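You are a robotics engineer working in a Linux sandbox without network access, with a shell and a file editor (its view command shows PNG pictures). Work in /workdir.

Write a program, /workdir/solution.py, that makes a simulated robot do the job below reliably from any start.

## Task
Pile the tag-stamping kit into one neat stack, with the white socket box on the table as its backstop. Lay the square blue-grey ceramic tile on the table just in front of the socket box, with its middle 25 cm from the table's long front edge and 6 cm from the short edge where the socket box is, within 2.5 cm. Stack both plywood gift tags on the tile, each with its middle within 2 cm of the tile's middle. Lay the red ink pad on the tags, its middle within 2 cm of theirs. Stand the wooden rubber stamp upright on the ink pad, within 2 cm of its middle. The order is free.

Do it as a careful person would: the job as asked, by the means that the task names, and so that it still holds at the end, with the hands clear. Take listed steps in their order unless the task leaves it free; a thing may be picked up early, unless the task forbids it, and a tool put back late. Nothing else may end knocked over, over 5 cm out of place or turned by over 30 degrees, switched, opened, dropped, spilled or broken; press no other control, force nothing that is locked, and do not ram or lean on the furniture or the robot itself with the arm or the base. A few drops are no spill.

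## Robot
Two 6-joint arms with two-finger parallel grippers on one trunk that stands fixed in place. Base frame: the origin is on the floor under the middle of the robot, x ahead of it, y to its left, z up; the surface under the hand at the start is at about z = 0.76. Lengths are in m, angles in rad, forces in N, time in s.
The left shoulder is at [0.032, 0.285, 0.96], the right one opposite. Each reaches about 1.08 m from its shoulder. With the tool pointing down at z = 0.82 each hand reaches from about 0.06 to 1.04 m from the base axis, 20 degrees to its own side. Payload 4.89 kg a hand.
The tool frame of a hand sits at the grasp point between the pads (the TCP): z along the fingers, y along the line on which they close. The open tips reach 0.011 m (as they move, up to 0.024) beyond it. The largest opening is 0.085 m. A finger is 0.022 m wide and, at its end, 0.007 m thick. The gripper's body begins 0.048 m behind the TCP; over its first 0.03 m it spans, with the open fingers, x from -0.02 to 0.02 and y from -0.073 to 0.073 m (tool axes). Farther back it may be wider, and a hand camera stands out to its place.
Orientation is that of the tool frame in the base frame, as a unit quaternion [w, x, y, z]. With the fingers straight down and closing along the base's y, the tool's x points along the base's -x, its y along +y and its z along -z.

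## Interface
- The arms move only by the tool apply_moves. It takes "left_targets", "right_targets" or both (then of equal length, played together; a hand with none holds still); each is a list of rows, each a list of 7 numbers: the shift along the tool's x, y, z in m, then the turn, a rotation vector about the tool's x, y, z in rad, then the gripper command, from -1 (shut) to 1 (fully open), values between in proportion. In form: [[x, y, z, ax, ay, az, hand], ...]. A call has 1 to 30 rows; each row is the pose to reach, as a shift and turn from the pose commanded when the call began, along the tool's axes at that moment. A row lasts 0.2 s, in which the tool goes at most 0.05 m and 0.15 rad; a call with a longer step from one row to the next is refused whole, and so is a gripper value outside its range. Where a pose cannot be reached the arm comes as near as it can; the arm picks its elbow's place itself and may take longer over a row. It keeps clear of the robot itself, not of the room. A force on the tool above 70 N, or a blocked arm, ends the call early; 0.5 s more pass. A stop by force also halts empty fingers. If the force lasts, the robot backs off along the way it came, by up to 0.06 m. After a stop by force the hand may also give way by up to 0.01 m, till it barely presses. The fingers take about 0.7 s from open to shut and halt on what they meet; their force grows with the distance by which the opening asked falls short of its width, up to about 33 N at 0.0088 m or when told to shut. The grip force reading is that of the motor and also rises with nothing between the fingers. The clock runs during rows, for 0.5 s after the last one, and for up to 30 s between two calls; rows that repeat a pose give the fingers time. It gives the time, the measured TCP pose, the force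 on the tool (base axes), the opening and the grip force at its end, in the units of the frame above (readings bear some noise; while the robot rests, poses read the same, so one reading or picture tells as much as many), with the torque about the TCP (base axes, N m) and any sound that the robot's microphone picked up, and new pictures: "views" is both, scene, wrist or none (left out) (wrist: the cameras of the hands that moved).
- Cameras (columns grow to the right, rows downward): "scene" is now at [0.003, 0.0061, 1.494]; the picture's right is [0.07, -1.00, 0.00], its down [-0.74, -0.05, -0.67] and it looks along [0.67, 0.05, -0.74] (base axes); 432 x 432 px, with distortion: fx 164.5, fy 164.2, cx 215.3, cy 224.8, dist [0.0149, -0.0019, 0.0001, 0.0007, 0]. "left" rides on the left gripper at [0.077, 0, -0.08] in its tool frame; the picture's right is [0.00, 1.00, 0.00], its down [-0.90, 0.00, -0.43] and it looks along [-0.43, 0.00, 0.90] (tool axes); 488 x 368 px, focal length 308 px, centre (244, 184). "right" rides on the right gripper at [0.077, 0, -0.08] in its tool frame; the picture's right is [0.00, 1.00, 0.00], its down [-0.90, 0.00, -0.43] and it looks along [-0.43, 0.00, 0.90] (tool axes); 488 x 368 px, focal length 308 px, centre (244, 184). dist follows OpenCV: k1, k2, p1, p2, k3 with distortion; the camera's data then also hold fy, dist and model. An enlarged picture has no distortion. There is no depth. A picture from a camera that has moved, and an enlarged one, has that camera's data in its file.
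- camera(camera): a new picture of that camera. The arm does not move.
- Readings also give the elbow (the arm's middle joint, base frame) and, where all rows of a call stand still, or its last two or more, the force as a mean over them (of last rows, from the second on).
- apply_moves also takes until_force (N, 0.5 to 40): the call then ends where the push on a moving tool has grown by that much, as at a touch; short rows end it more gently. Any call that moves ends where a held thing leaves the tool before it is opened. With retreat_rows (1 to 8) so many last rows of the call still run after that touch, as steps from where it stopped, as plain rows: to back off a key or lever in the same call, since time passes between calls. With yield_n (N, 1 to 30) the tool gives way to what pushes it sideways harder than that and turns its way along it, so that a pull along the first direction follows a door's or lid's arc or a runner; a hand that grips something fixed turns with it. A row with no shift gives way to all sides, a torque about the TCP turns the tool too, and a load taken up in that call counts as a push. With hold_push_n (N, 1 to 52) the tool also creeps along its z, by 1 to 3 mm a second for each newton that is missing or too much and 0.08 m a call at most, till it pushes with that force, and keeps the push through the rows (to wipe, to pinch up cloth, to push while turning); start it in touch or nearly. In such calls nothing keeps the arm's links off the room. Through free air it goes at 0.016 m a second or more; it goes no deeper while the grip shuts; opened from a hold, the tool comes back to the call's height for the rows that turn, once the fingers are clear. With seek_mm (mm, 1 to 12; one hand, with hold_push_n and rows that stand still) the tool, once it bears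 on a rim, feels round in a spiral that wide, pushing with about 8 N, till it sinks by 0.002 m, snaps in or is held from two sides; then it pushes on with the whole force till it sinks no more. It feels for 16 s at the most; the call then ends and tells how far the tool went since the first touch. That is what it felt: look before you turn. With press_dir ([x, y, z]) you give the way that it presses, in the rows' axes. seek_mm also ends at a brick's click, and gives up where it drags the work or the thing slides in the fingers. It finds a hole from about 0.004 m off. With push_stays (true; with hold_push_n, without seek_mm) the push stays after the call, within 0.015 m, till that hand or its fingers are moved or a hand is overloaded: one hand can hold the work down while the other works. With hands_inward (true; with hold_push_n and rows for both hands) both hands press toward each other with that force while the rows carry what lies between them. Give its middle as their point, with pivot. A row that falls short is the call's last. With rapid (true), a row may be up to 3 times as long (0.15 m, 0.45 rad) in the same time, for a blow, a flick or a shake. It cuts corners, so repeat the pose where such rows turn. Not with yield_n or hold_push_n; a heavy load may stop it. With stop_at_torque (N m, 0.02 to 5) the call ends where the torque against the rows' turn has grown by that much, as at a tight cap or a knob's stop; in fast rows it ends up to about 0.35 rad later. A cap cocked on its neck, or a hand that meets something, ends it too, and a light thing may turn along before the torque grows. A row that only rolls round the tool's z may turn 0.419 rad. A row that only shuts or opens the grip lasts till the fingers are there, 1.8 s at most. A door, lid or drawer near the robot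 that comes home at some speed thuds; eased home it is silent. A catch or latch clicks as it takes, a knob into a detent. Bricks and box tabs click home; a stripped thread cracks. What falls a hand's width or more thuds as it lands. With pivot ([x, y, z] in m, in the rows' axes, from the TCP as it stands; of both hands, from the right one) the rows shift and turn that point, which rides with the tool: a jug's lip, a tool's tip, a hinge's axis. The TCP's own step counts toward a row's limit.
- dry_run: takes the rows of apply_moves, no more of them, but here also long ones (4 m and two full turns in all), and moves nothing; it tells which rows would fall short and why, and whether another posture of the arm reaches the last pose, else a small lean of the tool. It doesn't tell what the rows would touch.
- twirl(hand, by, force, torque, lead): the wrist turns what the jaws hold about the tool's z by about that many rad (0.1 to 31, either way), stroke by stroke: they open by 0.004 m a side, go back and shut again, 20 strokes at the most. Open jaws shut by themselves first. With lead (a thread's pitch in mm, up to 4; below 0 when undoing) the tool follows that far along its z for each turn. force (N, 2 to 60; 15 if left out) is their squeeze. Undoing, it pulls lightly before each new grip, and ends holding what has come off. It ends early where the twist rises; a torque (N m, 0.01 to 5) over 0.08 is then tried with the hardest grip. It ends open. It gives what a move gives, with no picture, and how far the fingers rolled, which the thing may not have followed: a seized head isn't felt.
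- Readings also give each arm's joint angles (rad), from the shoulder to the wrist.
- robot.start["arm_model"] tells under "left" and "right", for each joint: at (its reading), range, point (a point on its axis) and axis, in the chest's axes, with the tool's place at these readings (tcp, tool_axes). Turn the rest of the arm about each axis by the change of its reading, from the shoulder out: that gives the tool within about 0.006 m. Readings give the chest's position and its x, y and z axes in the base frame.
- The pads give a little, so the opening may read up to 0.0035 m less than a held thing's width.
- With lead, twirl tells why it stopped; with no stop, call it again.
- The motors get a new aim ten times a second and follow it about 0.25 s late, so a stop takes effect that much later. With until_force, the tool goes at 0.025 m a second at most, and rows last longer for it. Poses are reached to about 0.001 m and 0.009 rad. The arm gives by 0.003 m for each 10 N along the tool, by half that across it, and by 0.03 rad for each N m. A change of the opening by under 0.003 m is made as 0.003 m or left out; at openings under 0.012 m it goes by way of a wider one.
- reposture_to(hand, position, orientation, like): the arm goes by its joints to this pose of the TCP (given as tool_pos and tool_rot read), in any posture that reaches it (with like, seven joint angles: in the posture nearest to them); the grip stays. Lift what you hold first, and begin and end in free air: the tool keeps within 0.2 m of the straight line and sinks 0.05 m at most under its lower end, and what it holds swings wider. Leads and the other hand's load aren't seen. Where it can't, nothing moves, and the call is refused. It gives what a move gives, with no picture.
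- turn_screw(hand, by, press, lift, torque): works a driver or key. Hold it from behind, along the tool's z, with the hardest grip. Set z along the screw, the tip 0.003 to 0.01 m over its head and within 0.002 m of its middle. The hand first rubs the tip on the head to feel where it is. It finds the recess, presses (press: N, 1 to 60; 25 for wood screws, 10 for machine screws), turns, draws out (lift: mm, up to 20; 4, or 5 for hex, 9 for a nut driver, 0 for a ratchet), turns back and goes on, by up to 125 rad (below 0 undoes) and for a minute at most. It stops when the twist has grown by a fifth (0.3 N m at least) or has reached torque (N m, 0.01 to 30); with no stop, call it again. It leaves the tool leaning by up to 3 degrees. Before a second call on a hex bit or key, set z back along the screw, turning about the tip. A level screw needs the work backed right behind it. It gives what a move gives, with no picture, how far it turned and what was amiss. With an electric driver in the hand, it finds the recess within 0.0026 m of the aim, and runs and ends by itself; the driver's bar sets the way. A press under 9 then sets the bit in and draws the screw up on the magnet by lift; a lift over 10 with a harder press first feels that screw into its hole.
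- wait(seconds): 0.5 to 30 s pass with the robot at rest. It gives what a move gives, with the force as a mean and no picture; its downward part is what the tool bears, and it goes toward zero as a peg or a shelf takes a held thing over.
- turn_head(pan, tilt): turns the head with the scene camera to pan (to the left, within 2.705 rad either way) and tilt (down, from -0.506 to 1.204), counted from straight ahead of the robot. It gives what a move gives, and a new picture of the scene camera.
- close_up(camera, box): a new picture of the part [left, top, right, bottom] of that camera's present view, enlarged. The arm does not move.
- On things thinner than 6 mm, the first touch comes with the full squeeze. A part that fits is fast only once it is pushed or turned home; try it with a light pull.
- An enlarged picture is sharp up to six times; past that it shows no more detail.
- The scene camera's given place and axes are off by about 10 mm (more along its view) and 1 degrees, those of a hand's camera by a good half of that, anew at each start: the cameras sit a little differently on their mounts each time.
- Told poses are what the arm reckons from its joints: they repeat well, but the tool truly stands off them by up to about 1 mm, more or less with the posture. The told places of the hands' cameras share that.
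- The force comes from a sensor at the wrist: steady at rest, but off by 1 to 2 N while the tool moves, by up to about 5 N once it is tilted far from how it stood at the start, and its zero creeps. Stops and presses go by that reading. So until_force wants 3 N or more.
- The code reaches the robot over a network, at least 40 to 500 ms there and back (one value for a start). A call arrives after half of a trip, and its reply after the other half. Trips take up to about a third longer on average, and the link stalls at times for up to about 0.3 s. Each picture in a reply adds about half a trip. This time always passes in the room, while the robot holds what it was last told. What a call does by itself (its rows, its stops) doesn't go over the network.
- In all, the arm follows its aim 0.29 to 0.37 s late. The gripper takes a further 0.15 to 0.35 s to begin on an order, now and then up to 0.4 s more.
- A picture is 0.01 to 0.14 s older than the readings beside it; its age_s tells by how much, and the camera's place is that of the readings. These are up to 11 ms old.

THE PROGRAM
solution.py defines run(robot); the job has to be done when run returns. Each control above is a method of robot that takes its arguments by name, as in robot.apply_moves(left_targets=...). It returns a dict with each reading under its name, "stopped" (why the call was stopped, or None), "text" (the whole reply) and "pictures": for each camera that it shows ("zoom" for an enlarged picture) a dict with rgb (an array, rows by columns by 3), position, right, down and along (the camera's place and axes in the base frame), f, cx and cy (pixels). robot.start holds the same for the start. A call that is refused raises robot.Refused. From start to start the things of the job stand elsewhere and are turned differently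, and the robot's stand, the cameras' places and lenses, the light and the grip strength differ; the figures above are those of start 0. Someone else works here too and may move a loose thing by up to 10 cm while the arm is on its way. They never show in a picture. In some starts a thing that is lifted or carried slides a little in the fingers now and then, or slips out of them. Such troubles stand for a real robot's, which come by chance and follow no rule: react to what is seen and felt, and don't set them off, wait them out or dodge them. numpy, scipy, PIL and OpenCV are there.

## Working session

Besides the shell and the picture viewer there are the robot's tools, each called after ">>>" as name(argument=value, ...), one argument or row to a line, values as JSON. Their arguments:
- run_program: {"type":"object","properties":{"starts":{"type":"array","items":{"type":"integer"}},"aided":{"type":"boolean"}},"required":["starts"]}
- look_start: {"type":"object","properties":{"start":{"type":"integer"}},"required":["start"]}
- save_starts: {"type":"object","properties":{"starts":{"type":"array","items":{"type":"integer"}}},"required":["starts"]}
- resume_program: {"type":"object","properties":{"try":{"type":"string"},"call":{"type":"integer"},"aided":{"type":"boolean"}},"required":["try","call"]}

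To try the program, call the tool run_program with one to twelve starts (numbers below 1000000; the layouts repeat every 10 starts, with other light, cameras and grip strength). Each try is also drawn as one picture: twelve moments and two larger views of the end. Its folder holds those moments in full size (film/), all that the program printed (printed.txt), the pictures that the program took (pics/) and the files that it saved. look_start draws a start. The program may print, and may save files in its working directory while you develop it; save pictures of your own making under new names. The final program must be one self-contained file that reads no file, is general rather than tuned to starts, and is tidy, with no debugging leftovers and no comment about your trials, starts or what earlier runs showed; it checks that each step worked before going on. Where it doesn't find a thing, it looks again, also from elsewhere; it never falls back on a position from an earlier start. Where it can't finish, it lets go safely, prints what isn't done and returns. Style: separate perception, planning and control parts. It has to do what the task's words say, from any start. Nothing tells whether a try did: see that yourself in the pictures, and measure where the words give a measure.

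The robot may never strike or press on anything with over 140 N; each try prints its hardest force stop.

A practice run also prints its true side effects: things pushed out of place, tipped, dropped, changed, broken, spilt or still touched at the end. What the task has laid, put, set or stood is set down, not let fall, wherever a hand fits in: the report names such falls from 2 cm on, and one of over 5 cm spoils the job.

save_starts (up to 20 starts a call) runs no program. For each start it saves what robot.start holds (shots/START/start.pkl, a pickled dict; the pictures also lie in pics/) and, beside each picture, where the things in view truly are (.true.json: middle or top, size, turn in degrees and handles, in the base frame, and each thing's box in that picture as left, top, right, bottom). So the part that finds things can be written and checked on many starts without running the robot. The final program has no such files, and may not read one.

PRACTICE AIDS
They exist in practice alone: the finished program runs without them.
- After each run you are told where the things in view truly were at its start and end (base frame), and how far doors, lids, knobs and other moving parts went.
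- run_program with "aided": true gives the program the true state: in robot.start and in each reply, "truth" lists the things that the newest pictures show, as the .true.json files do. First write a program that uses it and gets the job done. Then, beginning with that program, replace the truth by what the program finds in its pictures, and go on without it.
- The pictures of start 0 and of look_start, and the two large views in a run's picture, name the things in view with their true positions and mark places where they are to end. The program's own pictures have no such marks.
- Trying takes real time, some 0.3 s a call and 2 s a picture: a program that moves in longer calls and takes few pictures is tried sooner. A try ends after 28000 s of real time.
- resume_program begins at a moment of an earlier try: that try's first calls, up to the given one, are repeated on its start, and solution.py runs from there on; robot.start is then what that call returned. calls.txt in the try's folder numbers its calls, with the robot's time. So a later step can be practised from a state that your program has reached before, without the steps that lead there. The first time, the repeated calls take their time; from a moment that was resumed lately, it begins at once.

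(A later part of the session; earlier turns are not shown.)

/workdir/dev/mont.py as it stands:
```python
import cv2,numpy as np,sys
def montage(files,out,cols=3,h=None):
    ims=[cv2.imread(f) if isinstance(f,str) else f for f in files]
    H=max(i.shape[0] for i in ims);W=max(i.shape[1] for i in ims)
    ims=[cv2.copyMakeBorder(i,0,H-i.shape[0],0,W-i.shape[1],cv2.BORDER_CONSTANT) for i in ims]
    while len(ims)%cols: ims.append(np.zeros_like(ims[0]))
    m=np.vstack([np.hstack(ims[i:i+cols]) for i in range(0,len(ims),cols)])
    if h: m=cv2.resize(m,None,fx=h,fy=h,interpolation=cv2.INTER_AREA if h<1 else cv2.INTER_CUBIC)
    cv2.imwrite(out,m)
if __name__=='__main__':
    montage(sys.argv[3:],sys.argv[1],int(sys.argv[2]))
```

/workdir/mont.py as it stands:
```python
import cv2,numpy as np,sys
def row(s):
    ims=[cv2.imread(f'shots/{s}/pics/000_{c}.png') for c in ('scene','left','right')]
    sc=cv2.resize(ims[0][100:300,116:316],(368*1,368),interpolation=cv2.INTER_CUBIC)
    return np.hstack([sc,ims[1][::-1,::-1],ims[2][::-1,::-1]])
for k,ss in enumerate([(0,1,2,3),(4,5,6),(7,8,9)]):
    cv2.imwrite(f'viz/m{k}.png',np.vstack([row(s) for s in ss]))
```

```bash
cd /workdir && cat src/e_plan.py
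```

```text
# ======================================================================
# Planning: the next move
# ======================================================================

SITE_LEEWAY = 0.015  # how far from its nominal place the stack may be built
STAMP_LEEWAY = 0.009  # how far from the pad's middle the stamp may be stood
LANE_LEEWAY = 0.016  # how far beside its spot a layer may go in
BOX_GAP = 0.006  # the least by which the stack keeps off its nominal place, and so off the box
TIGHT, WIDE = 0.0025, 0.008  # side margins for going straight down, and for going across
LIFT = 0.012  # the least by which a carried thing is lifted
SKIM = 0.0025  # its height in the lane
MAX_FELT_RISE = 0.005  # fingertips that grip lower than this first feel for the table
LOW_CARRIES = (0.016, 0.028, 0.042)  # heights from which a slip does no harm
HIGH_CARRIES = (0.09,)
PATIENCE = 4  # moves of one thing after which it may also be carried high
ELBOW_ROOM = 0.12  # within which one thing may hinder the grasp of another


@dataclass
class Approach:
    """Where a hand meets a thing."""
    arm: Arm
    thing: Thing
    pose: np.ndarray
    opening: float

    @property
    def hover(self):
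        rise = self.thing.top + 0.065 - self.pose[2]
        return self.arm.drawn_in(shifted(self.pose, rise * UP))

    @property
    def poised(self):
        """The pose from which the last stretch down is made by touch."""
        above = self.thing.top - self.pose[2] + tip_reach(self.opening) + 0.008
        return shifted(self.pose, max(above, 0.015) * UP)

    @property
    def descent(self):
        waypoints = [shifted(self.hover, 0.05 * UP), self.hover, shifted(self.pose, 0.015 * UP)]
        return self.arm.drawn_in(densify(waypoints + [self.pose]))


@dataclass
class Grasp(Approach):
    width: float
    rise: float  # of the fingertips above the table; None where they don't go down to it
    plain: bool  # it can serve to put the thing on the stack, or to stand it up

    @property
    def grip(self):
        """The thing's pose in the tool frame."""
        return np.linalg.inv(tool_matrix(self.pose)) @ self.thing.pose

    @property
    def load(self):
        return transform(self.grip, body_points(self.thing.kind))

    def holding(self, pose):
        return replace(self.thing, pose=tool_matrix(pose) @ self.grip)

    def setting(self, feet, headings, lean):
        """The tool poses that bring the thing's origin to these points."""
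        poses = np.stack(np.broadcast_arrays(*np.transpose(feet), headings, lean), axis=-1)
        poses[..., :3] -= tool_axes(poses) @ self.grip[:3, 3]
        return self.arm.unwound(poses)


@dataclass
class Grips:
    """Ways to grip a thing across one width, with an entry for each in the arrays."""
    width: float
    rise: float
    points: np.ndarray
    headings: np.ndarray
    leans: np.ndarray
    costs: np.ndarray
    plain: np.ndarray


@dataclass
class Carry:
    approach: Grasp
    route: list
    lane: list  # the corners of the low, level way to the spot, as shifts from it
    spot: np.ndarray


@dataclass
class Slide:
    approach: Approach
    shift: np.ndarray


def fingertip_poses(points, headings, leans, opening):
    """The tool poses that bring the fingertips' lowest edge to these points."""
    poses = np.c_[points, headings, leans]
    poses[:, :3] -= tip_reach(opening) * tool_axes(poses)[..., 2]
    poses[:, 2] += FINGER_WIDTH / 2 * np.abs(np.sin(leans))
    return poses


def combinations(*choices):
    return np.array(list(itertools.product(*choices))).T


def either_way(step, limit):
    count = int(limit / step + 0.01)
    return step * np.arange(-count, count + 1)


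def disc(radius):
    offsets = combinations(either_way(0.001, radius), either_way(0.001, radius)).T
    return offsets[np.linalg.norm(offsets, axis=1) <= radius]


def openings(width):
    return [min(width + play, MAX_OPENING) for play in (0.018, 0.009)]


def conceivable_grips(thing):
    kind = thing.kind
    length, width, _ = kind.size
    if not thing.upright:
        turns, leans = np.radians([[0, 180, 0, 180, 0, 180], [-55, 35, -50, 40, 0, 0]])
        points = np.tile(transform(thing.pose, 0.0115 * UP), (len(turns), 1))
        return [Grips(length, 0.004, points, bearing(thing.pose[:, 2]) + turns, leans,
                      3.0 * (leans == 0), leans != 0)]
    turns, leans, offsets, skews = combinations(
        np.arange(0, 6.28, kind.period), either_way(np.radians(5), kind.max_lean),
        either_way(0.01, kind.max_offset), either_way(np.radians(10), kind.max_skew))
    axes = thing.yaw + turns
    points = thing.middle + offsets[:, None] * np.c_[np.cos(axes), np.sin(axes), 0 * axes]
    costs = (4 * np.abs(np.abs(leans) - kind.best_lean) / kind.max_lean + 0.2 * (leans < 0)
             + 120 * np.abs(offsets) + 10 * np.abs(skews))
    plain = (skews == 0) & (np.abs(leans) <= kind.max_lean / 2 + 0.01) & (np.abs(offsets) < 0.015)
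    grips = [Grips(width, kind.tip_rise, points, axes + skews, leans, costs, plain)]
    if kind is STAMP:  # by its ends, high enough for the palm to clear its knob
        middle = offsets == 0
        grips.append(Grips(length, 0.008, points[middle], axes[middle] + np.pi / 2, leans[middle],
                           costs[middle] + 2, ~middle[middle]))
    return grips


def least_entangled(voxels, levels, origin, offsets):
    """The place, among offsets from an origin, where clutter cuts least into these layers."""
    cells = (np.argwhere(voxels) + 0.5) * VOXEL
    cells = cells[np.linalg.norm(cells[:, :2] - origin, axis=1) < 0.08]
    costs = np.linalg.norm(offsets, axis=1)
    for level in levels:
        kind = LAYERS[level]
        top = sum(lower.size[2] for lower in LAYERS[:level]) + kind.solid[0][:, 2].max() + SKIM
        apart = np.abs(cells[cells[:, 2] < top, None, :2] - origin - offsets)
        depths = np.min(np.array([kind.size[1], kind.size[0]]) / 2 - apart, axis=-1)
        costs += np.maximum(depths, 0).sum(axis=0)
    return origin + offsets[np.argmin(costs)]


def bare_spot(scene, arm):
    """A tool pose just above a part of the table with nothing on it."""
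    table = scene.table
    room = Room(table, scene.things, clutter_heights(scene.clutter))
    along, inward, turns = combinations(np.arange(0.08, 0.4, 0.02), np.arange(0.06, 0.26, 0.02),
                                        (0, np.pi / 2))
    points = table.corner + np.c_[along, inward, 0 * along] @ table.axes
    poses = arm.unwound(fingertip_poses(points, bearing(table.inward) + turns, 0 * turns, MAX_OPENING))
    crowding = np.mean(~room.clears(sweep(poses, hand_points(MAX_OPENING)), 0.02, gap=0.01), axis=1)
    costs = 1000 * crowding + 1000 * ~arm.reaches(poses) + np.hypot(along - 0.15, inward - 0.15)
    return shifted(poses[np.argmin(costs)], 0.015 * UP)


class Planner:
    """Chooses moves that bring the scene nearer to the finished stack.

    A cord may hang over the site. Each layer therefore goes in low, along
    a lane from the table's front that passes where the cord is highest, and
    only then steps aside onto its spot.
    """

    def __init__(self, scene):
        self.scene = scene
        self.table = scene.table
        offsets = disc(SITE_LEEWAY)
        self.site = least_entangled(scene.clutter, range(len(LAYERS)), GOAL,
                                    offsets[offsets[:, 1] <= -BOX_GAP])
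        self.clutter = clutter_heights(scene.clutter)
        self.firm_clutter = self.clutter.copy()
        self.firm_clutter[map_region((0, 0.1), (self.site[0] + 0.065, GOAL[1] + 0.045))] = 0
        self.attempts = []  # the thing, its place and the tool's pose of each move begun
        self.arm = ARMS[0]  # the one in use

    # ---- the stack

    def stack(self):
        """The things that lie as they should, from the bottom up."""
        layers = []
        for kind in LAYERS:
            fitting = [t for t in self.scene.things
                       if t.kind is kind and t not in layers and self._sits_well(t, layers)]
            if not fitting:
                break
            layers.append(fitting[0])
        return layers

    def _foot(self, layers):
        """Where the middle of the next layer's foot belongs."""
        if not layers:
            return self.table.point(*self.site)
        kind = TILE if LAYERS[len(layers)] is TAG else layers[-1].kind
        middle = np.mean([t.middle for t in layers if t.kind is kind], axis=0)
        return np.r_[middle[:2], layers[-1].top]

    def _sits_well(self, thing, layers):
        foot = self._foot(layers)
        covered = any(other.lies_on(thing) for other in self.scene.things)
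        if thing.kind is TILE:
            aim, tolerance = self.table.point(*GOAL), 0.023 if covered else 0.02
        else:
            aim, tolerance = foot, 0.017 if covered else 0.015 if thing.kind is STAMP else 0.01
        turn = wrap(thing.yaw - bearing(self.table.inward), thing.kind.period)
        return (not thing.lost and thing.upright and abs(thing.bottom - foot[2]) < 0.001
                and np.linalg.norm((thing.middle - aim)[:2]) < tolerance
                and (covered or thing.kind is STAMP or abs(turn) < np.radians(20)))

    # ---- what to do next

    def next_move(self):
        """The move toward the next layer, or None if no move helps."""
        moves = itertools.chain(self._moves(LOW_CARRIES), self._moves(HIGH_CARRIES))
        return next(filter(None, moves), None)

    def _moves(self, heights):
        """Moves, or None for those that can't be made, from the most direct one on."""
        layers = self.stack()
        loose = [t for t in self.scene.things if t not in layers and not t.lost]
        loose.sort(key=lambda t: np.linalg.norm(t.middle - self.table.point(*self.site)))
        uncovered = [t for t in loose if not any(other.lies_on(t) for other in loose)]
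        for wanted in (t for t in loose if t.kind is LAYERS[len(layers)]):
            others = [t for t in loose if t is not wanted]
            subject = next((t for t in others if self._nears_lane(t, layers, 0.004)), wanted)
            if sum(tried is subject for tried, _, _ in self.attempts) >= PATIENCE:
                heights = LOW_CARRIES + HIGH_CARRIES
            if subject in uncovered:
                ways = [partial(self._relay, subject, heights), partial(self._slide, subject)]
                if subject is wanted:
                    ways[:0] = [partial(self._to_stack, subject, heights)] + [
                        partial(self._relay, t, heights) for t in others
                        if t.kind is STAMP and self._nears_lane(t, layers, 0.02)]
                for way in reversed(ways) if self._tries(subject) % 3 == 2 else ways:
                    yield way()
            for thing in sorted(uncovered, key=subject.distance):
                if thing is not subject and thing.distance(subject) < ELBOW_ROOM:
                    yield self._relay(thing, heights, shunning=subject)

    def note_attempt(self, approach):
        self.attempts.append((approach.thing, approach.thing.middle, approach.pose))

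    def _tries(self, thing):
        return sum(np.linalg.norm(place - thing.middle) < 0.008 for _, place, _ in self.attempts)

    def _rooms(self, thing):
        """The room around a thing: with all clutter, and without what hangs over the site."""
        others = [t for t in self.scene.things if t is not thing]
        return Room(self.table, others, self.clutter), Room(self.table, others, self.firm_clutter)

    def _setback(self, thing):
        """How far toward the front a thing must go to be clear of the site's far half."""
        along, inward, _ = self.table.coordinates(thing.vertices).T
        if along.min() > self.site[0] + 0.05:
            return 0.0
        return max(inward.max() - self.site[1] + 0.015, 0.0)

    def _aim(self, layers):
        """Where the next layer's foot is to be set."""
        foot = self.table.coordinates(self._foot(layers))
        offsets = disc(STAMP_LEEWAY if LAYERS[len(layers)] is STAMP else 0)
        return self.table.point(*least_entangled(self.scene.clutter, [len(layers)], foot[:2], offsets),
                                foot[2])

    def _lane(self, layers):
        """The next layer's way in, as shifts from its spot: from above, then level."""
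        kind, aim = LAYERS[len(layers)], self._aim(layers)
        spot = self.table.coordinates(aim)[:2]
        steps = either_way(0.001, LANE_LEEWAY)[:, None] * (1, 0)
        aside = least_entangled(self.scene.clutter, [len(layers)], spot, steps) - spot
        aside = aside[0] * self.table.along
        setback = self._setback(Thing(kind, rigid(aim, bearing(self.table.inward) * UP)))
        return [aside - setback * self.table.inward + LIFT * UP,
                aside - (setback - 0.02) * self.table.inward, aside, np.zeros(3)]

    def _nears_lane(self, thing, layers, margin):
        kind, aim, heading = LAYERS[len(layers)], self._aim(layers), bearing(self.table.inward)
        spot = fingertip_poses([aim], [heading], [0.0], kind.size[1])[0]
        grip = np.linalg.inv(tool_matrix(spot)) @ rigid(aim, heading * UP)
        points = np.vstack([hand_points(openings(kind.size[1])[0]),
                            transform(grip, body_points(kind))])
        swept = sweep(densify([shifted(spot, shift) for shift in self._lane(layers)]), points)
        room = Room(self.table, [thing], np.zeros_like(self.clutter))
        return not room.clears(swept, margin, gap=0.002).all()

    # ---- grasps

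    def _grasps(self, thing, room, plain_only=False):
        """The grasps that are within reach and have room, best first."""
        raised = [thing.bottom] if thing.bottom > self.table.height + 0.001 else []
        options = []
        for grips, arm, floor in itertools.product(conceivable_grips(thing), ARMS,
                                                   [self.table.height] + raised):
            grips.points[:, 2] = floor + grips.rise
            poses = arm.unwound(fingertip_poses(grips.points, grips.headings, grips.leans, grips.width))
            costs = grips.costs + self._awkwardness(arm, poses) + (floor in raised)
            rise = grips.rise if grips.rise <= MAX_FELT_RISE and floor not in raised else None
            for index in np.flatnonzero(arm.reaches(poses) & (grips.plain | (not plain_only))):
                plain = grips.plain[index]
                options += [(costs[index] + extra,
                             Grasp(arm, thing, poses[index], opening, grips.width, rise, plain))
                            for extra, opening in enumerate(openings(grips.width + 0.007 * ~plain))]
        options.sort(key=lambda option: option[0])
        return (grasp for _, grasp in options if self._has_room(grasp, room))

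    def _awkwardness(self, arm, poses):
        """The costs of tool poses for a twisted wrist, a change of arm or a repeated try."""
        costs = 0.1 * np.abs(arm.posture(poses)[2]) + 0.3 * (arm is not self.arm)
        for _, _, tried in self.attempts:
            costs += 3 * (np.abs(poses - tried) < [0.006] * 3 + [0.06] * 2).all(axis=1)
        return costs

    @staticmethod
    def _has_room(grasp, room):
        return (room.admits(grasp.arm, grasp.pose[None], hand_points(grasp.width), TIGHT)
                and room.admits(grasp.arm, grasp.descent, hand_points(grasp.opening), TIGHT))

    def _handy(self, thing, room):
        """Whether a plain grasp could take the thing on from where it is."""
        grasps = itertools.islice(self._grasps(thing, room, plain_only=True), 6)
        site = self.table.point(*self.site)
        return any(not thing.upright or grasp.arm.reaches(self._stack_pose(grasp, site))
                   for grasp in grasps)

    # ---- carrying

    def _stack_pose(self, grasp, aim):
        lean = grasp.pose[4]
        return grasp.setting(aim, bearing(self.table.inward) + np.pi * (lean < -0.01), lean)

    def _to_stack(self, thing, heights):
        if not thing.upright:
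            return None
        layers = self.stack()
        aim, lane = self._aim(layers), self._lane(layers)
        room, firm_room = self._rooms(thing)
        grasps = ((grasp, self._stack_pose(grasp, aim))
                  for grasp in self._grasps(thing, firm_room, plain_only=True))
        for grasp, spot in itertools.islice(((g, s) for g, s in grasps if g.arm.reaches(s)), 8):
            poses = [shifted(spot, shift) for shift in lane]
            if firm_room.admits(grasp.arm, densify(poses), hand_points(grasp.opening), TIGHT):
                route = self._route(grasp, poses[0], room, heights)
                if route:
                    return Carry(grasp, route, lane[1:], spot)
        return None

    def _relay(self, thing, heights, shunning=None):
        """A move that sets the thing down, upright if it can, where it is out of the way."""
        room, firm_room = self._rooms(thing)
        for grasp in itertools.islice(self._grasps(thing, firm_room), 6):
            for spot in itertools.islice(self._free_spots(grasp, room, shunning), 6):
                route = self._route(grasp, shifted(spot, LIFT * UP), room, heights)
                if route:
                    return Carry(grasp, route, [], spot)
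        return None

    def _free_spots(self, grasp, room, shunning):
        """Tool poses that set a grasped thing on a free and handy spot, best first."""
        thing, lean = grasp.thing, grasp.pose[4]
        height = thing.pose[2, 3] - thing.bottom
        if grasp.plain and not thing.upright:
            lean, height = lean - np.sign(lean) * np.pi / 2, 0.0
        along, inward, turns = combinations(np.arange(0.06, 0.5, 0.02), np.arange(0.05, 0.3, 0.02),
                                            either_way(np.pi / 4, np.pi))
        feet = self.table.corner + np.c_[along, inward, 0 * along + height] @ self.table.axes
        poses = grasp.setting(feet, grasp.pose[3] + turns, lean)
        loads = sweep(poses, grasp.load)
        margin = 0.03 if thing.kind is STAMP else 0.017
        local = self.table.coordinates(loads)[..., :2] - self.site
        in_lane = (local[..., 0] < 0.04 + 2 * margin) & (local[..., 1] > -0.075 - 2 * margin)
        good = self.table.holds(loads, 0.02) & ~in_lane & (room.under(loads, margin) == 0)
        way = np.linalg.norm(feet - thing.middle, axis=1)
        good = good.all(axis=1) & (way > 0.03) & grasp.arm.reaches(poses)
        if shunning:
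            good &= np.linalg.norm(feet - shunning.middle, axis=1) > ELBOW_ROOM + 0.01
        upright = np.c_[feet + 0.02 * UP, 0 * feet[:, :2]]
        stretch = np.min([arm.overreach(upright) for arm in self._stackers()], axis=0)
        costs = (way + 0.5 * np.linalg.norm(feet - self.table.point(*self.site), axis=1)
                 + 0.04 * np.abs(poses[:, 3] - grasp.pose[3]) + 10 * np.maximum(stretch + 0.02, 0)
                 + 0.5 * np.mean(room.under(loads, 2 * margin) > 0, axis=1))
        for pose in poses[good][np.argsort(costs[good])][:300]:
            setting = replace(grasp, thing=grasp.holding(pose), pose=pose)
            if self._has_room(setting, room) and self._handy(setting.thing, room):
                yield pose

    def _stackers(self):
        """The arms that can work at the site with the fingers straight down."""
        pose = np.r_[self.table.point(*self.site, 0.06), 0, 0]
        return [arm for arm in ARMS if arm.reaches(pose)] or ARMS

    def _route(self, grasp, end, room, heights):
        """Low waypoints from a grasp to a pose, around things rather than over them."""
        thing, arm = grasp.thing, grasp.arm
        opening, setback = [grasp.pose], self._setback(thing)
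        if setback > 0.02:
            opening += [shifted(grasp.pose, SKIM * UP - share * setback * self.table.inward)
                        for share in (0, 1)]
        start = shifted(opening[-1], LIFT * UP)
        points = np.vstack([hand_points(grasp.width), grasp.load])
        grid = combinations(np.arange(0.05, 0.6, 0.05), np.arange(0.05, 0.35, 0.04), [0]).T
        vias = np.vstack([(start + end)[:3] / 2, start[:3], end[:3],
                          self.table.corner + grid @ self.table.axes])[:, :2]
        ways = np.linalg.norm(vias - start[:2], axis=1) + np.linalg.norm(vias - end[:2], axis=1)
        options = sorted((way + 10 * height + 0.01 * (share != 0.5), index, height, share)
                         for index, way in enumerate(ways) for share in (0.5, 0, 1)
                         for height in heights)
        best = (np.inf, None)
        for cost, index, height, share in options:
            if cost >= best[0]:
                break
            via = np.r_[vias[index], (start + share * (end - start))[2:]]
            route = [self._at_least(grasp, pose, height) for pose in (start, via, end)]
            poses = arm.drawn_in(densify([start, *route, end], 0.012, 0.12))
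            loads = sweep(poses, grasp.load)
            far = np.minimum(*[np.linalg.norm(poses[:, :2] - pose[:2], axis=1)
                               for pose in (start, end)]) > 0.02
            high = poses[:, 2] > min(route[0][2], route[2][2]) - 0.001
            if not (room.clears(loads[far], WIDE, gap=0.006).all()
                    and self.table.holds(loads.mean(axis=1), 0.025).all()):
                continue
            cost += 0.1 * np.sum(np.mean(room.under(loads) > 0, axis=1))
            if (cost < best[0] and room.admits(arm, poses[far], points, WIDE, gap=0.006)
                    and room.admits(arm, poses[high], points, TIGHT, gap=0.004)):
                best = (cost, opening[1:] + route)
        return best[1]

    def _at_least(self, grasp, pose, height):
        """The pose raised, if need be, to hold the thing this high above the table."""
        return shifted(pose, max(self.table.height + height - grasp.holding(pose).bottom, 0) * UP)

    # ---- sliding

    def _slide(self, thing):
        """A move that draws a flat thing, under the fingertips, to where it can be gripped."""
        if thing.kind is STAMP:
            return None
        room, firm_room = self._rooms(thing)
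        body = transform(thing.pose, body_points(thing.kind))
        options = []
        for length, angle in combinations((0.025, 0.04, 0.06, 0.09), np.arange(16) * np.pi / 8).T:
            shift = length * direction(thing.yaw + angle)
            trail = body + np.linspace(0.1, 1, 10)[:, None, None] * shift
            arrived = replace(thing, pose=moved(thing.pose, shift))
            if (self.table.holds(trail[-1], 0.015).all() and firm_room.clears(trail, 0.001).all()
                    and room.clears(trail[-1], WIDE).all()
                    and any(self._grasps(arrived, room))):
                crowding = np.mean(~room.clears(trail, 0.02))
                options.append((length + 0.3 * crowding, shift))
        for _, shift in sorted(options, key=lambda option: option[0])[:8]:
            for press in self._presses(thing):
                drag = densify([press.pose, shifted(press.pose, shift)])
                if press.arm.reaches(drag).all() and firm_room.admits(
                        press.arm, np.vstack([press.descent, drag]), hand_points(press.opening), TIGHT):
                    return Slide(press, shift)
        return None

    def _presses(self, thing):
        """The ways in which both fingertips can be set on top of a thing, best first."""
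        length, width, height = thing.kind.size
        x, y, turns, leans = combinations(
            either_way(0.01, length / 2), either_way(0.01, width / 2),
            np.arange(12) * np.pi / 6, np.radians([0, 20, -20, 35, -35, -50]))
        points = transform(thing.pose, np.c_[x, y, 0 * x + height])
        options = []
        for arm, opening in itertools.product(ARMS, (0.04, 0.014)):
            poses = arm.unwound(fingertip_poses(points, thing.yaw + turns, leans, opening))
            spread = (opening / 2 + 0.004) * np.abs([np.sin(turns), np.cos(turns)])
            fits = (np.abs(x) + spread[0] < length / 2 - 0.008) & (
                np.abs(y) + spread[1] < width / 2 - 0.008)
            costs = (100 * np.hypot(x, y) + 3 * np.abs(leans) - 50 * opening
                     + self._awkwardness(arm, poses))
            options += [(costs[index], Approach(arm, thing, poses[index], opening))
                        for index in np.flatnonzero(fits & arm.reaches(poses))]
        return [press for _, press in sorted(options, key=lambda option: option[0])[:60]]
```

```bash
cd /workdir && cat src/f_control.py src/g_job.py
```

```text
# ======================================================================
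# Control: moving a hand, by position and by touch
# ======================================================================

ROWS_PER_CALL = 24
SQUEEZE = 0.012  # by how much less than a thing's width the jaws are asked to open
SEATING = 0.001  # by which the fingertips are pressed home, to get low on a thin edge
TOUCH_FORCE = 3.5
DRAG_FORCE = 8.0


class Setback(Exception):
    """A step did not go as planned; the job looks again and plans anew."""


class Hand:
    def __init__(self, robot, arm):
        self.robot = robot
        self.arm = arm
        self.opening = MAX_OPENING  # as asked
        self.loaded = False
        self._read(robot.start)

    def _read(self, reply):
        w, x, y, z = reply[f"{self.arm.side}_tool_rot"]
        self.tool = rigid(reply[f"{self.arm.side}_tool_pos"],
                          Rotation.from_quat([x, y, z, w]).as_rotvec())
        heading = bearing(self.tool[:, 1]) - np.pi / 2
        lean = np.arctan2(-self.tool[2, 0], -self.tool[2, 2])
        self.pose = self.arm.unwound(np.r_[self.tool[:3, 3], heading, lean])
        self.width = reply[f"{self.arm.side}_width"]

    @property
    def holds(self):
        return self.width > self.opening + SQUEEZE / 2

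    def _row(self, pose):
        change = np.linalg.inv(self.tool) @ tool_matrix(pose)
        turn = Rotation.from_matrix(change[:3, :3]).as_rotvec()
        return np.r_[change[:3, 3], turn, 2 * self.opening / MAX_OPENING - 1].tolist()

    def _play(self, rows, **options):
        """Make one call; return why it stopped early, if it did."""
        reply = self.robot.apply_moves(**{f"{self.arm.side}_targets": rows}, **options)
        self._read(reply)
        if self.loaded and not self.holds:
            raise Setback("the load slipped out of the fingers")
        return reply["stopped"]

    def _follow(self, waypoints, step, **options):
        path = self.arm.drawn_in(densify([self.pose, *waypoints], step, turn=0.1))
        for first in range(0, len(path), ROWS_PER_CALL):
            stop = self._play([self._row(p) for p in path[first:first + ROWS_PER_CALL]], **options)
            if stop:
                return stop
        return None

    def move(self, *waypoints, step=0.02):
        """Go through free air."""
        stop = self._follow(waypoints, step)
        if stop or np.linalg.norm((self.pose - self.arm.drawn_in(waypoints[-1]))[:3]) > 0.01:
            raise Setback(stop or "the arm fell short of its pose")

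    def travel(self, pose, height, opening):
        """Rise to at least this height, cross over and come down to the pose."""
        change, self.opening = np.abs(pose - self.pose), opening
        if np.any(change > [0.025] * 3 + [0.3] * 2):
            level = max(height, self.pose[2], pose[2])
            self.move(*[shifted(p, (level - p[2]) * UP) for p in (self.pose, pose)], pose, step=0.04)
        elif change.max() > 0.02 or abs(self.width - opening) > 0.002:
            self.move(pose)

    def feel(self, *waypoints, step=0.001, force=TOUCH_FORCE):
        """Go on until something is touched; return whether it was."""
        stop = self._follow(waypoints, step, until_force=force)
        if stop and "as was asked" not in stop:
            raise Setback(stop)
        return bool(stop)

    def touch_down(self, depth):
        if not self.feel(shifted(self.pose, -depth * UP)):
            raise Setback("nothing was felt under the hand")

    def set_opening(self, opening):
        self.opening = min(opening, MAX_OPENING)
        self._play([[0.0] * 6 + self._row(self.pose)[6:]] * 4)

    def grip(self, width):
        self.set_opening(width - SQUEEZE)
        if not -0.004 < self.width - width < 0.012:
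            raise Setback(f"the jaws stopped at {self.width:.3f} m instead of {width:.3f} m")
        self.loaded = True

    def release(self, opening):
        self.loaded = False
        self.set_opening(opening)

    def drag(self, shift):
        """Press down on what is under the fingertips and draw it along."""
        pressing = {"hold_push_n": DRAG_FORCE, "press_dir": (-self.tool[2, :3]).tolist()}
        stop = self._follow([self.pose] * 3 + [shifted(self.pose, shift)], 0.005, **pressing)
        if stop:
            raise Setback(stop)


def meet(hand, approach, floor_gap):
    """Come down on an approach until the tips touch, floor_gap under its pose.

    With no floor_gap the hand stops at the pose. Returns how much higher
    than planned the floor was.
    """
    pose, thing = approach.pose, approach.thing
    near = shifted(pose, (0.0 if floor_gap is None else 0.005 - floor_gap) * UP)
    if hand.feel(near, step=0.004, force=6):
        raise Setback(f"a finger met something beside the {thing.kind.name}")
    if floor_gap is None:
        return 0.0
    hand.touch_down(0.012)
    excess = hand.pose[2] - pose[2] + floor_gap
    if excess > 0.002:
        raise Setback(f"a finger came down on something beside the {thing.kind.name}")
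    return excess


def pick_up(hand, grasp):
    growth = (tip_reach(grasp.width) - tip_reach(grasp.opening)) * np.cos(grasp.pose[4])
    excess = meet(hand, grasp, None if grasp.rise is None else grasp.rise + growth)
    hand.move(shifted(grasp.pose, (excess - SEATING) * UP))
    hand.grip(grasp.width)


def set_down(hand, spot, lane, sag):
    """Lower the load, which may hang by sag lower than planned, onto a spot."""
    entry = shifted(spot, lane[0]) if lane else spot
    hand.move(shifted(entry, (0.007 + sag) * UP), step=0.01)
    hand.touch_down(0.05)
    if lane:
        skimming = np.r_[spot[:2], hand.pose[2] + SKIM, spot[3:]]
        hand.move(shifted(skimming, lane[0]))
        hand.feel(*[shifted(skimming, shift) for shift in lane[1:]], step=0.004, force=5)
        hand.touch_down(0.02)


# ======================================================================
# The job: look, plan and act in turn
# ======================================================================

MAX_STEPS = 70
HEAD_AIMS = ((0.0, 0.72), (0.3, 0.72), (-0.3, 0.72), (0.0, 0.95), (0.0, 0.55))
HEAD_BOX = [140, 140, 290, 290]
# arm, aim (along, inward), heading (degrees from along toward inward), lean, distance
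VIEWPOINTS = ((ARMS[1], (0.33, 0.28), 100, 45, 0.45),
              (ARMS[1], (0.44, 0.17), 90, 10, 0.46),
              (ARMS[1], (0.40, 0.18), 20, 15, 0.45),
              (ARMS[1], (0.36, 0.14), 175, -25, 0.36),
              (ARMS[0], (0.15, 0.15), 45, 20, 0.55),
              (ARMS[0], (0.15, 0.20), 0, 10, 0.42),
              (ARMS[0], (0.12, 0.18), 90, 15, 0.42),
              (ARMS[0], (0.12, 0.17), 165, -10, 0.33),
              (ARMS[0], (0.28, 0.27), 180, -15, 0.30))


class Impasse(Exception):
    """The job cannot go on."""


class Job:
    def __init__(self, robot):
        self.robot = robot
        self.hands = {arm: Hand(robot, arm) for arm in ARMS}
        self.cameras = {name: Camera(np.eye(4)) for name in ("scene", "left", "right")}
        self.scene = self.planner = None
        self.travel_height = NOMINAL_TABLE_HEIGHT + TRAVEL_HEIGHT
        self.sighted = None  # the approach whose thing has just been seen from close by
        self.engaged = None  # the approach that a hand has begun and not yet left
        self.grip = None  # the held thing's pose in the tool frame
        self.finished = False

    def perform(self):
        for _ in range(MAX_STEPS):
            try:
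                self.let_go()
                if self.planner is None:
                    self.survey()
                self.step()
            except (Setback, self.robot.Refused) as setback:
                print(f"Setback: {setback}")
            if self.finished:
                return
        raise Impasse("too many steps came to nothing")

    def step(self):
        """Look at the thing that is to be moved next or, having seen it, move it."""
        if self.scene.missing():
            self.search()
        if len(self.planner.stack()) == len(LAYERS):
            self.inspect()
            return
        move = self.planner.next_move() or self.rethink()
        approach, sighted, self.sighted = move.approach, self.sighted, None
        hand = self.send(approach.arm, approach.hover, approach.opening)
        if sighted and sighted.thing is approach.thing and sighted.arm is approach.arm:
            self.engaged = approach
            self.planner.note_attempt(approach)
            hand.move(approach.poised)
            if self.scene.has_changed(self.hand_view(hand)):
                raise Setback("something has been moved")
            (self.carry if isinstance(move, Carry) else self.slide)(hand, move)
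            self.disengage(hand)
            self.confirm(hand, approach.thing)
        else:
            self.scene.update(self.head_view())
            self.confirm(hand, approach.thing)
            self.sighted = None if approach.thing.lost else approach

    # ---- looking

    def head_view(self):
        picture = self.robot.close_up(camera="scene", box=HEAD_BOX)["pictures"]["zoom"]
        return View(picture, self.cameras["scene"], self.scene and self.scene.table)

    def hand_view(self, hand):
        side = hand.arm.side
        picture = self.robot.camera(camera=side)["pictures"][side]
        return View(picture, self.cameras[side], self.scene.table, (hand.tool, hand.width))

    def views_around(self):
        """Views of the work area from each of the viewpoints in turn."""
        table = self.scene.table
        for arm, aim, turn, lean, distance in VIEWPOINTS:
            heading = bearing(direction(np.radians(turn)) @ table.axes)
            pose = arm.viewpoint(table.point(*aim), heading, np.radians(lean), distance)
            yield self.hand_view(self.send(arm, pose, MAX_OPENING))

    def survey(self):
        """Find the table, the kit and the clutter."""
        self.park()
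        for pan, tilt in HEAD_AIMS:
            self.robot.turn_head(pan=pan, tilt=tilt)
            table = find_table(self.head_view(), NOMINAL_TABLE_HEIGHT)
            if table:
                break
        else:
            raise Impasse("the table's corner was not found")
        self.scene = Scene(table)
        views = [self.head_view(), *self.views_around()]
        self.scene.survey(views, overview=views[0])
        self.scene.refine(views, self.feel_table())
        self.travel_height = self.scene.table.height + TRAVEL_HEIGHT
        self.planner = Planner(self.scene)

    def feel_table(self):
        """The table's height, from a touch at a bare spot."""
        hand = self.send(ARMS[0], bare_spot(self.scene, ARMS[0]), MAX_OPENING)
        hand.touch_down(0.05)
        return hand.pose[2] - tip_reach(hand.width)

    def confirm(self, hand, thing):
        """Look through the hand's camera; a thing that doesn't show counts as lost."""
        thing.lost = thing not in self.scene.update(self.hand_view(hand))

    def search(self):
        """Look for what is missing: near its last place, then from all around."""
        for view in itertools.chain(self.views_of_lost(), self.views_around()):
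            self.scene.update(view)
            if not self.scene.missing():
                return

    def views_of_lost(self):
        for thing in [t for t in self.scene.things if t.lost]:
            for turn in (0, np.pi / 2):
                heading = bearing(direction(turn) @ self.scene.table.axes)
                poses = {arm: arm.viewpoint(thing.middle, heading, 0.15, 0.3) for arm in ARMS}
                arm = min(ARMS, key=lambda a: a.overreach(poses[a]) + 0.1 * (a is not self.planner.arm))
                if thing.lost:
                    yield self.hand_view(self.send(arm, poses[arm], MAX_OPENING))
        self.park()
        yield self.head_view()

    def rethink(self):
        """With no move left, look at everything again and plan once more."""
        for view in self.views_around():
            self.scene.update(view)
        move = self.planner.next_move()
        if move is None:
            raise Impasse("the next layer cannot be found or reached")
        return move

    def inspect(self):
        """With the hands clear, see that the stack still stands."""
        stamp = self.planner.stack()[-1]
        self.park()
        stamp.lost = stamp not in self.scene.update(self.head_view())
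        if stamp.lost:
            self.search()
            self.park()
        self.finished = len(self.planner.stack()) == len(LAYERS)

    # ---- acting

    def send(self, arm, pose, opening):
        """Bring one hand to a pose, with the other out of its way."""
        self.park(keeping=arm)
        hand = self.hands[arm]
        hand.travel(pose, self.travel_height, opening)
        if self.planner:
            self.planner.arm = arm
        return hand

    def park(self, keeping=None):
        for arm, hand in self.hands.items():
            if arm is not keeping and np.linalg.norm(hand.pose - arm.parking) > 0.05:
                hand.travel(arm.parking, self.travel_height, MAX_OPENING)

    def carry(self, hand, move):
        grasp = move.approach
        pick_up(hand, grasp)
        self.grip = grasp.grip
        hand.move(*move.route)
        held = planned = replace(grasp.thing, pose=hand.tool @ self.grip)
        if planned.kind is not STAMP:  # the fingers shade too much of it
            held = find_in_hand(self.hand_view(hand), planned, hand.tool) or planned
        self.grip = np.linalg.inv(hand.tool) @ held.pose
        error = held.pose[:2, 3] - planned.pose[:2, 3]
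        spot = move.spot - np.r_[error, 0, wrap(held.yaw - planned.yaw), 0]
        set_down(hand, spot, move.lane, sag=max(planned.bottom - held.bottom, 0))

    def slide(self, hand, move):
        thing = move.approach.thing
        meet(hand, move.approach, floor_gap=0.0)
        hand.drag(move.shift)
        thing.pose = moved(thing.pose, move.shift)

    def disengage(self, hand):
        """Open the fingers, note where that leaves their load, and lift them clear."""
        if self.grip is not None:
            self.scene.put(self.engaged.thing, hand.tool @ self.grip)
            self.grip = None
        hand.release(self.engaged.opening)
        hand.move(shifted(hand.pose, max(self.travel_height - hand.pose[2], 0) * UP))
        self.engaged = None

    def let_go(self):
        """Leave a move that was broken off: set down any load right where it is."""
        if self.engaged is None:
            return
        hand, thing = self.hands[self.engaged.arm], self.engaged.thing
        if hand.loaded and hand.holds:
            hand.feel(shifted(hand.pose, (self.scene.table.height - hand.pose[2]) * UP), step=0.002)
        self.disengage(hand)
        self.confirm(hand, thing)

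    def withdraw(self):
        """Let go safely and take both hands away."""
        for action in (self.let_go, self.let_go, self.park):
            try:
                action()
            except (Setback, self.robot.Refused) as setback:
                print(f"Setback: {setback}")

    def left_to_do(self):
        done = len(self.planner.stack()) if self.planner else 0
        return [kind.name for kind in LAYERS[done:]]


def run(robot):
    job = Job(robot)
    try:
        job.perform()
        print("The kit is stacked.")
    except Impasse as impasse:
        job.withdraw()
        print(f"Stopped because {impasse}. Not on the stack: {', '.join(job.left_to_do())}.")
```

```bash
cd /workdir && cat dev/debug.py dev/lg.py dev/show.py dev/sub.py; ls runs/013_start20; grep -n "" runs/013_start20/printed.txt | sed -n 1,60p | cut -c1-220
```

```text
# ---- development recorder
import pickle, time
_run = run
_NAMES = {'tile': 'drip tile', 'gift tag': 'plywood gift tag', 'ink pad': 'ink pad', 'stamp': 'rubber stamp'}
class _Proxy:
    def __init__(s, robot):
        s._r = robot; s.Refused = robot.Refused; s.start = robot.start
        s.log = [dict(name='start', kw={}, r={k: v for k, v in robot.start.items()})]
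        s.truth = []
    def __getattr__(s, name):
        f = getattr(s._r, name)
        def call(**kw):
            r = f(**kw)
            s.log.append(dict(name=name, kw=kw, r=dict(r)))
            if r.get('pictures'): s.truth = r.get('truth') or []
            st = r.get('stopped')
            if st and 'as was asked' not in st: print('  #%d STOP' % (len(s.log) - 1), st[:200])
            return r
        return call
def _loc(scene, p): return '(%.3f %.3f %.3f)' % tuple(scene.table.coordinates(np.array(p)))
def _err(t):
    c = [x for x in _P.truth if x['name'] == _NAMES[t.kind.name]]
    if not c: return ''
    x = min(c, key=lambda x: np.linalg.norm(x['centre'] - t.middle))
    return 'e%s,%.0f t%s' % (((t.middle - x['centre']) * 1000).round().astype(int), np.degrees(wrap(t.yaw - np.radians(x['yaw']), t.kind.period)), x.get('tilt'))
def _bad(t):
    c = [np.linalg.norm(x['centre'] - t.middle) for x in _P.truth if x['name'] == _NAMES[t.kind.name]]
    return c and min(c) > 0.0045
_update = Scene.update
def _upd(self, view):
    before = {id(t): t.middle for t in self.things}
    seen = _update(self, view)
    out = []
    for t in self.things:
        d = np.linalg.norm(t.middle - before.get(id(t), 0 * UP))
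        if d > 0.004 or (t in seen and view.scale(t.middle) > CLOSE_VIEW and _P.truth and _bad(t)):
            out.append('%s%s %s' % (t.kind.name[-4:], (' MOVED %.0f to %s' % (d * 1000, _loc(self, t.middle))) if d > .004 else '', _err(t)))
    if out: print('  #%d' % (len(_P.log) - 1), ' | '.join(out))
    return seen
Scene.update = _upd
_fih = find_in_hand
def find_in_hand(view, thing, tool):
    f = _fih(view, thing, tool)
    if f is None: print('  #%d in hand: not found' % (len(_P.log) - 1), _err(thing))
    elif _bad(f) or _bad(thing) or f.distance(thing) > .004: print('  #%d in hand' % (len(_P.log) - 1), (tool[:3, :3].T @ (f.middle - thing.middle) * 1000).round(1), np.degrees(wrap(f.yaw - thing.yaw)).round(), _err(f))
    return f
def _wrap_move(name):
    f = getattr(Job, name)
    def g(self, hand, move):
        a = move.approach
        d = '%s %s %s %s h%.0f l%.0f o%.0f' % (name, a.arm.side, a.thing.kind.name, _loc(self.scene, a.thing.middle), np.degrees(a.pose[3]), np.degrees(a.pose[4]), a.opening * 1000)
        if name == 'carry': d += ' off%.0f -> %s%s h%.0f z%.3f' % (a.grip[0, 3] * 1000, 'STACK%+.0f' % (move.lane[1] @ self.scene.table.along * 1000) if move.lane else '', _loc(self.scene, a.holding(move.spot).middle), np.degrees(move.spot[3]), max(a.holding(p).bottom for p in move.route) - self.scene.table.height)
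        else: d += ' by %s' % (move.shift @ self.scene.table.axes.T).round(3)
        print('#%d' % len(_P.log), d)
        f(self, hand, move)
        if name == 'carry' and abs(hand.pose[2] - move.spot[2]) > .0015: print('  down dz %.1f' % ((hand.pose[2] - move.spot[2]) * 1000))
    setattr(Job, name, g)
_wrap_move('carry'); _wrap_move('slide')
_survey = Job.survey
def _sv(self):
    _survey(self)
    _P.truth = [t for e in _P.log for t in e['r'].get('truth') or []]
    print('survey z %.4f site %s corner %s' % (self.scene.table.height, self.planner.site.round(3), self.scene.table.corner[:2].round(4)), ' | '.join('%s %s' % (t.kind.name[-4:], _err(t)) for t in self.scene.things if _bad(t)))
    pickle.dump((self.scene.table.__dict__, self.scene.clutter, [(t.kind.name, t.pose) for t in self.scene.things], {k: c.__dict__ for k, c in self.cameras.items()}), open('scene.pkl', 'wb'))
Job.survey = _sv
def run(robot):
    global _P
    _P = _Proxy(robot)
    try: _run(_P)
    finally:
        print('calls', len(_P.log), 'cpu %.0f' % time.process_time())
        if type(robot).__name__ != 'Replay': pickle.dump(_P.log, open('log.pkl', 'wb'))
import pickle,sys,cv2,numpy as np
sys.path.insert(0,'dev')
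from mont import montage
def load(run): return pickle.load(open(f'runs/{run}/log.pkl','rb'))
if __name__=='__main__':
    L=load(sys.argv[1]); ims=[]
    if len(sys.argv)<4:
        print([(i,list(e['r']['pictures'])[0]) for i,e in enumerate(L) if e['r'].get('pictures')]);sys.exit()
    for i in map(int,sys.argv[3].split(',')):
        for c,p in L[i]['r']['pictures'].items():
            im=np.ascontiguousarray(p['rgb'][:,:,::-1]); cv2.putText(im,f"{i}",(5,15),0,.5,(0,255,0)); ims.append(im)
    montage(ims,'viz/a.png',int(sys.argv[2]))
import sys,numpy as np,cv2
from lg import load
from mont import montage
ims=[]
for a in sys.argv[2:]:
    run,i=a.split(':');i=int(i)
    p=list(load(run)[i]['r']['pictures'].values())[0]
    im=np.ascontiguousarray(p['rgb'][:,:,::-1]);cv2.putText(im,a,(5,15),0,.5,(0,255,0));ims.append(im)
montage(ims,'viz/a.png',int(sys.argv[1]))
def sub(f,a,b,n=1):
    p=f'/workdir/src/{f}.py';s=open(p).read();assert s.count(a)>=1,(f,a);assert n==0 or s.count(a)==n,(f,a,s.count(a));open(p,'w').write(s.replace(a,b))
calls.txt
film
film.png
log.pkl
pics
printed.txt
scene.pkl
solution.py
1:survey z 0.7592 site [0.047 0.243] corner [ 0.4777 -0.0574] 
2:  #32  tag MOVED 56 to (0.086 0.209 0.001) e[ 0 -2  0],0 t0 |  tag e[-4 -4  0],0 t0
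3:#36 carry right gift tag (0.086 0.209 0.001) h63 l10 o68 off0 -> (0.240 0.290 0.001) h-27 z0.042
4:#52 carry right tile (0.241 0.098 0.003) h45 l0 o85 off0 -> STACK+0(0.047 0.243 0.003) h-45 z0.016
5:#71 carry right gift tag (0.043 0.066 0.001) h45 l-10 o68 off-0 -> STACK+0(0.048 0.242 0.007) h135 z0.018
6:Setback: the load slipped out of the fingers
7:  #81  tag e[-3 -3 -6],-1 t7
8:  #85  tag e[-3 -3 -6],-1 t7
9:  #87  tag e[-3 -3 -6],-1 t7
10:#88 carry right gift tag (0.048 0.203 0.001) h-45 l10 o68 off-10 -> STACK+0(0.050 0.244 0.007) h-45 z0.018
11:  #93 in hand [ 1.1 -1.1 -7.5] 0.0 e[-3 -1  1],0 t7
12:  down dz -2.7
13:  #101 tile MOVED 15 to (0.050 0.259 0.003) e[-1 -1 -1],0 t0
14:#107 carry right gift tag (0.049 0.225 0.007) h-45 l10 o68 off0 -> STACK+0(0.050 0.259 0.007) h-45 z0.021
15:#125 carry right gift tag (0.050 0.235 0.007) h-45 l10 o68 off0 -> STACK+0(0.051 0.258 0.007) h-45 z0.020
16:#143 slide right gift tag (0.051 0.232 0.007) h15 l0 o40 by [ 0.   -0.06  0.  ]
17:  #148 tile MOVED 58 to (0.049 0.200 0.003) e[-2 -1 -1],0 t0
18:#154 carry right gift tag (0.052 0.172 0.007) h-45 l10 o68 off0 -> (0.060 0.070 0.001) h-45 z0.018
19:#169 carry right tile (0.049 0.202 0.003) h46 l0 o85 off0 -> STACK+0(0.047 0.243 0.003) h-45 z0.028
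20:  #185 tile MOVED 6 to (0.048 0.249 0.003) e[ 3 -4 -1],0 t0
21:  #187 tile e[ 3 -4 -1],0 t0
22:#188 carry right gift tag (0.060 0.071 0.001) h-45 l10 o68 off0 -> STACK+0(0.048 0.249 0.007) h-45 z0.018
23:Setback: the load slipped out of the fingers
24:  #198 tile MOVED 6 to (0.051 0.243 0.003) e[-1  0 -1],0 t0 |  tag e[-7 -4 -6],0 t7
25:  #200  tag MOVED 9 to (0.056 0.206 0.001) e[ 1  0 -6],4 t7
26:  #201  tag e[ 1  0 -6],4 t7
27:  #204  tag e[ 1  0 -6],4 t7
28:#205 carry right gift tag (0.056 0.206 0.001) h-41 l15 o68 off-9 -> STACK+0(0.051 0.245 0.008) h-45 z0.018
29:  #210 in hand [ 2.8 -1.2 -6.5] -0.0 e[-2  0  1],-0 t6
30:  #218 tile MOVED 13 to (0.055 0.257 0.003) e[-1 -1 -1],-0 t0
31:#224 carry right gift tag (0.050 0.244 0.008) h-45 l10 o68 off0 -> STACK+0(0.055 0.257 0.008) h-45 z0.020
32:#243 carry right gift tag (0.055 0.239 0.008) h-45 l10 o68 off0 -> STACK+0(0.057 0.259 0.008) h-45 z0.020
33:Setback: the load slipped out of the fingers
34:  #253  tag e[ 0  4 -5],0 t6
35:  #256  tag e[ 0  4 -5],0 t6
36:  #258  tag e[ 0  4 -5],0 t6
37:#259 carry right gift tag (0.057 0.203 0.002) h-45 l10 o68 off0 -> STACK+0(0.053 0.258 0.008) h-45 z0.018
38:  #264 in hand [-1.3 -1.6 -6.3] 0.0 e[-3  0  2],0 t6
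39:  down dz -2.0
40:  #272  tag e[-2 -1 -6],-0 t0
41:  #275  tag e[-2 -1 -6],-0 t0
42:  #277  tag e[-2 -1 -6],-0 t0
43:#278 carry right gift tag (0.053 0.219 0.002) h-45 l15 o68 off-9 -> STACK+0(0.053 0.259 0.008) h-45 z0.018
44:  #283 in hand [-2.1 -1.  -6.7] 0.0 e[-2 -1  0],1 t1
45:  down dz -2.6
46:  #297 tile e[-4  4 -1],-0 t0
47:#298 carry right gift tag (0.055 0.234 0.008) h135 l10 o68 off0 -> STACK+0(0.055 0.255 0.008) h-45 z0.020
48:  down dz 1.8
49:#317 carry right gift tag (0.054 0.240 0.008) h-46 l-10 o68 off-0 -> STACK+0(0.055 0.255 0.008) h135 z0.020
50:  #330 tile MOVED 5 to (0.058 0.260 0.003) e[ 0 -1 -1],0 t0
51:#337 carry right gift tag (0.053 0.238 0.008) h136 l-10 o68 off-0 -> STACK+0(0.058 0.260 0.008) h135 z0.020
52:Setback: the load slipped out of the fingers
53:  #346 tile MOVED 6 to (0.052 0.258 0.003) e[ 0 -1 -1],0 t0 |  tag e[ 5  4 -5],-0 t5
54:  #350  tag MOVED 7 to (0.052 0.200 0.002) e[-2  0 -5],1 t5
55:  #353  tag e[-1  1 -5],2 t5
56:#354 carry right gift tag (0.052 0.200 0.002) h-44 l-10 o68 off-0 -> STACK+0(0.051 0.256 0.008) h135 z0.018
57:  #360 in hand [-0.3 -0.5 -6.4] 0.0 e[ 1 -1  2],-1 t5
58:#376 carry right gift tag (0.240 0.291 0.001) h-27 l-10 o68 off-0 -> STACK+0(0.052 0.257 0.010) h135 z0.042
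59:Setback: the load slipped out of the fingers
60:  #387  tag e[ 4  3 -9],-1 t11
```

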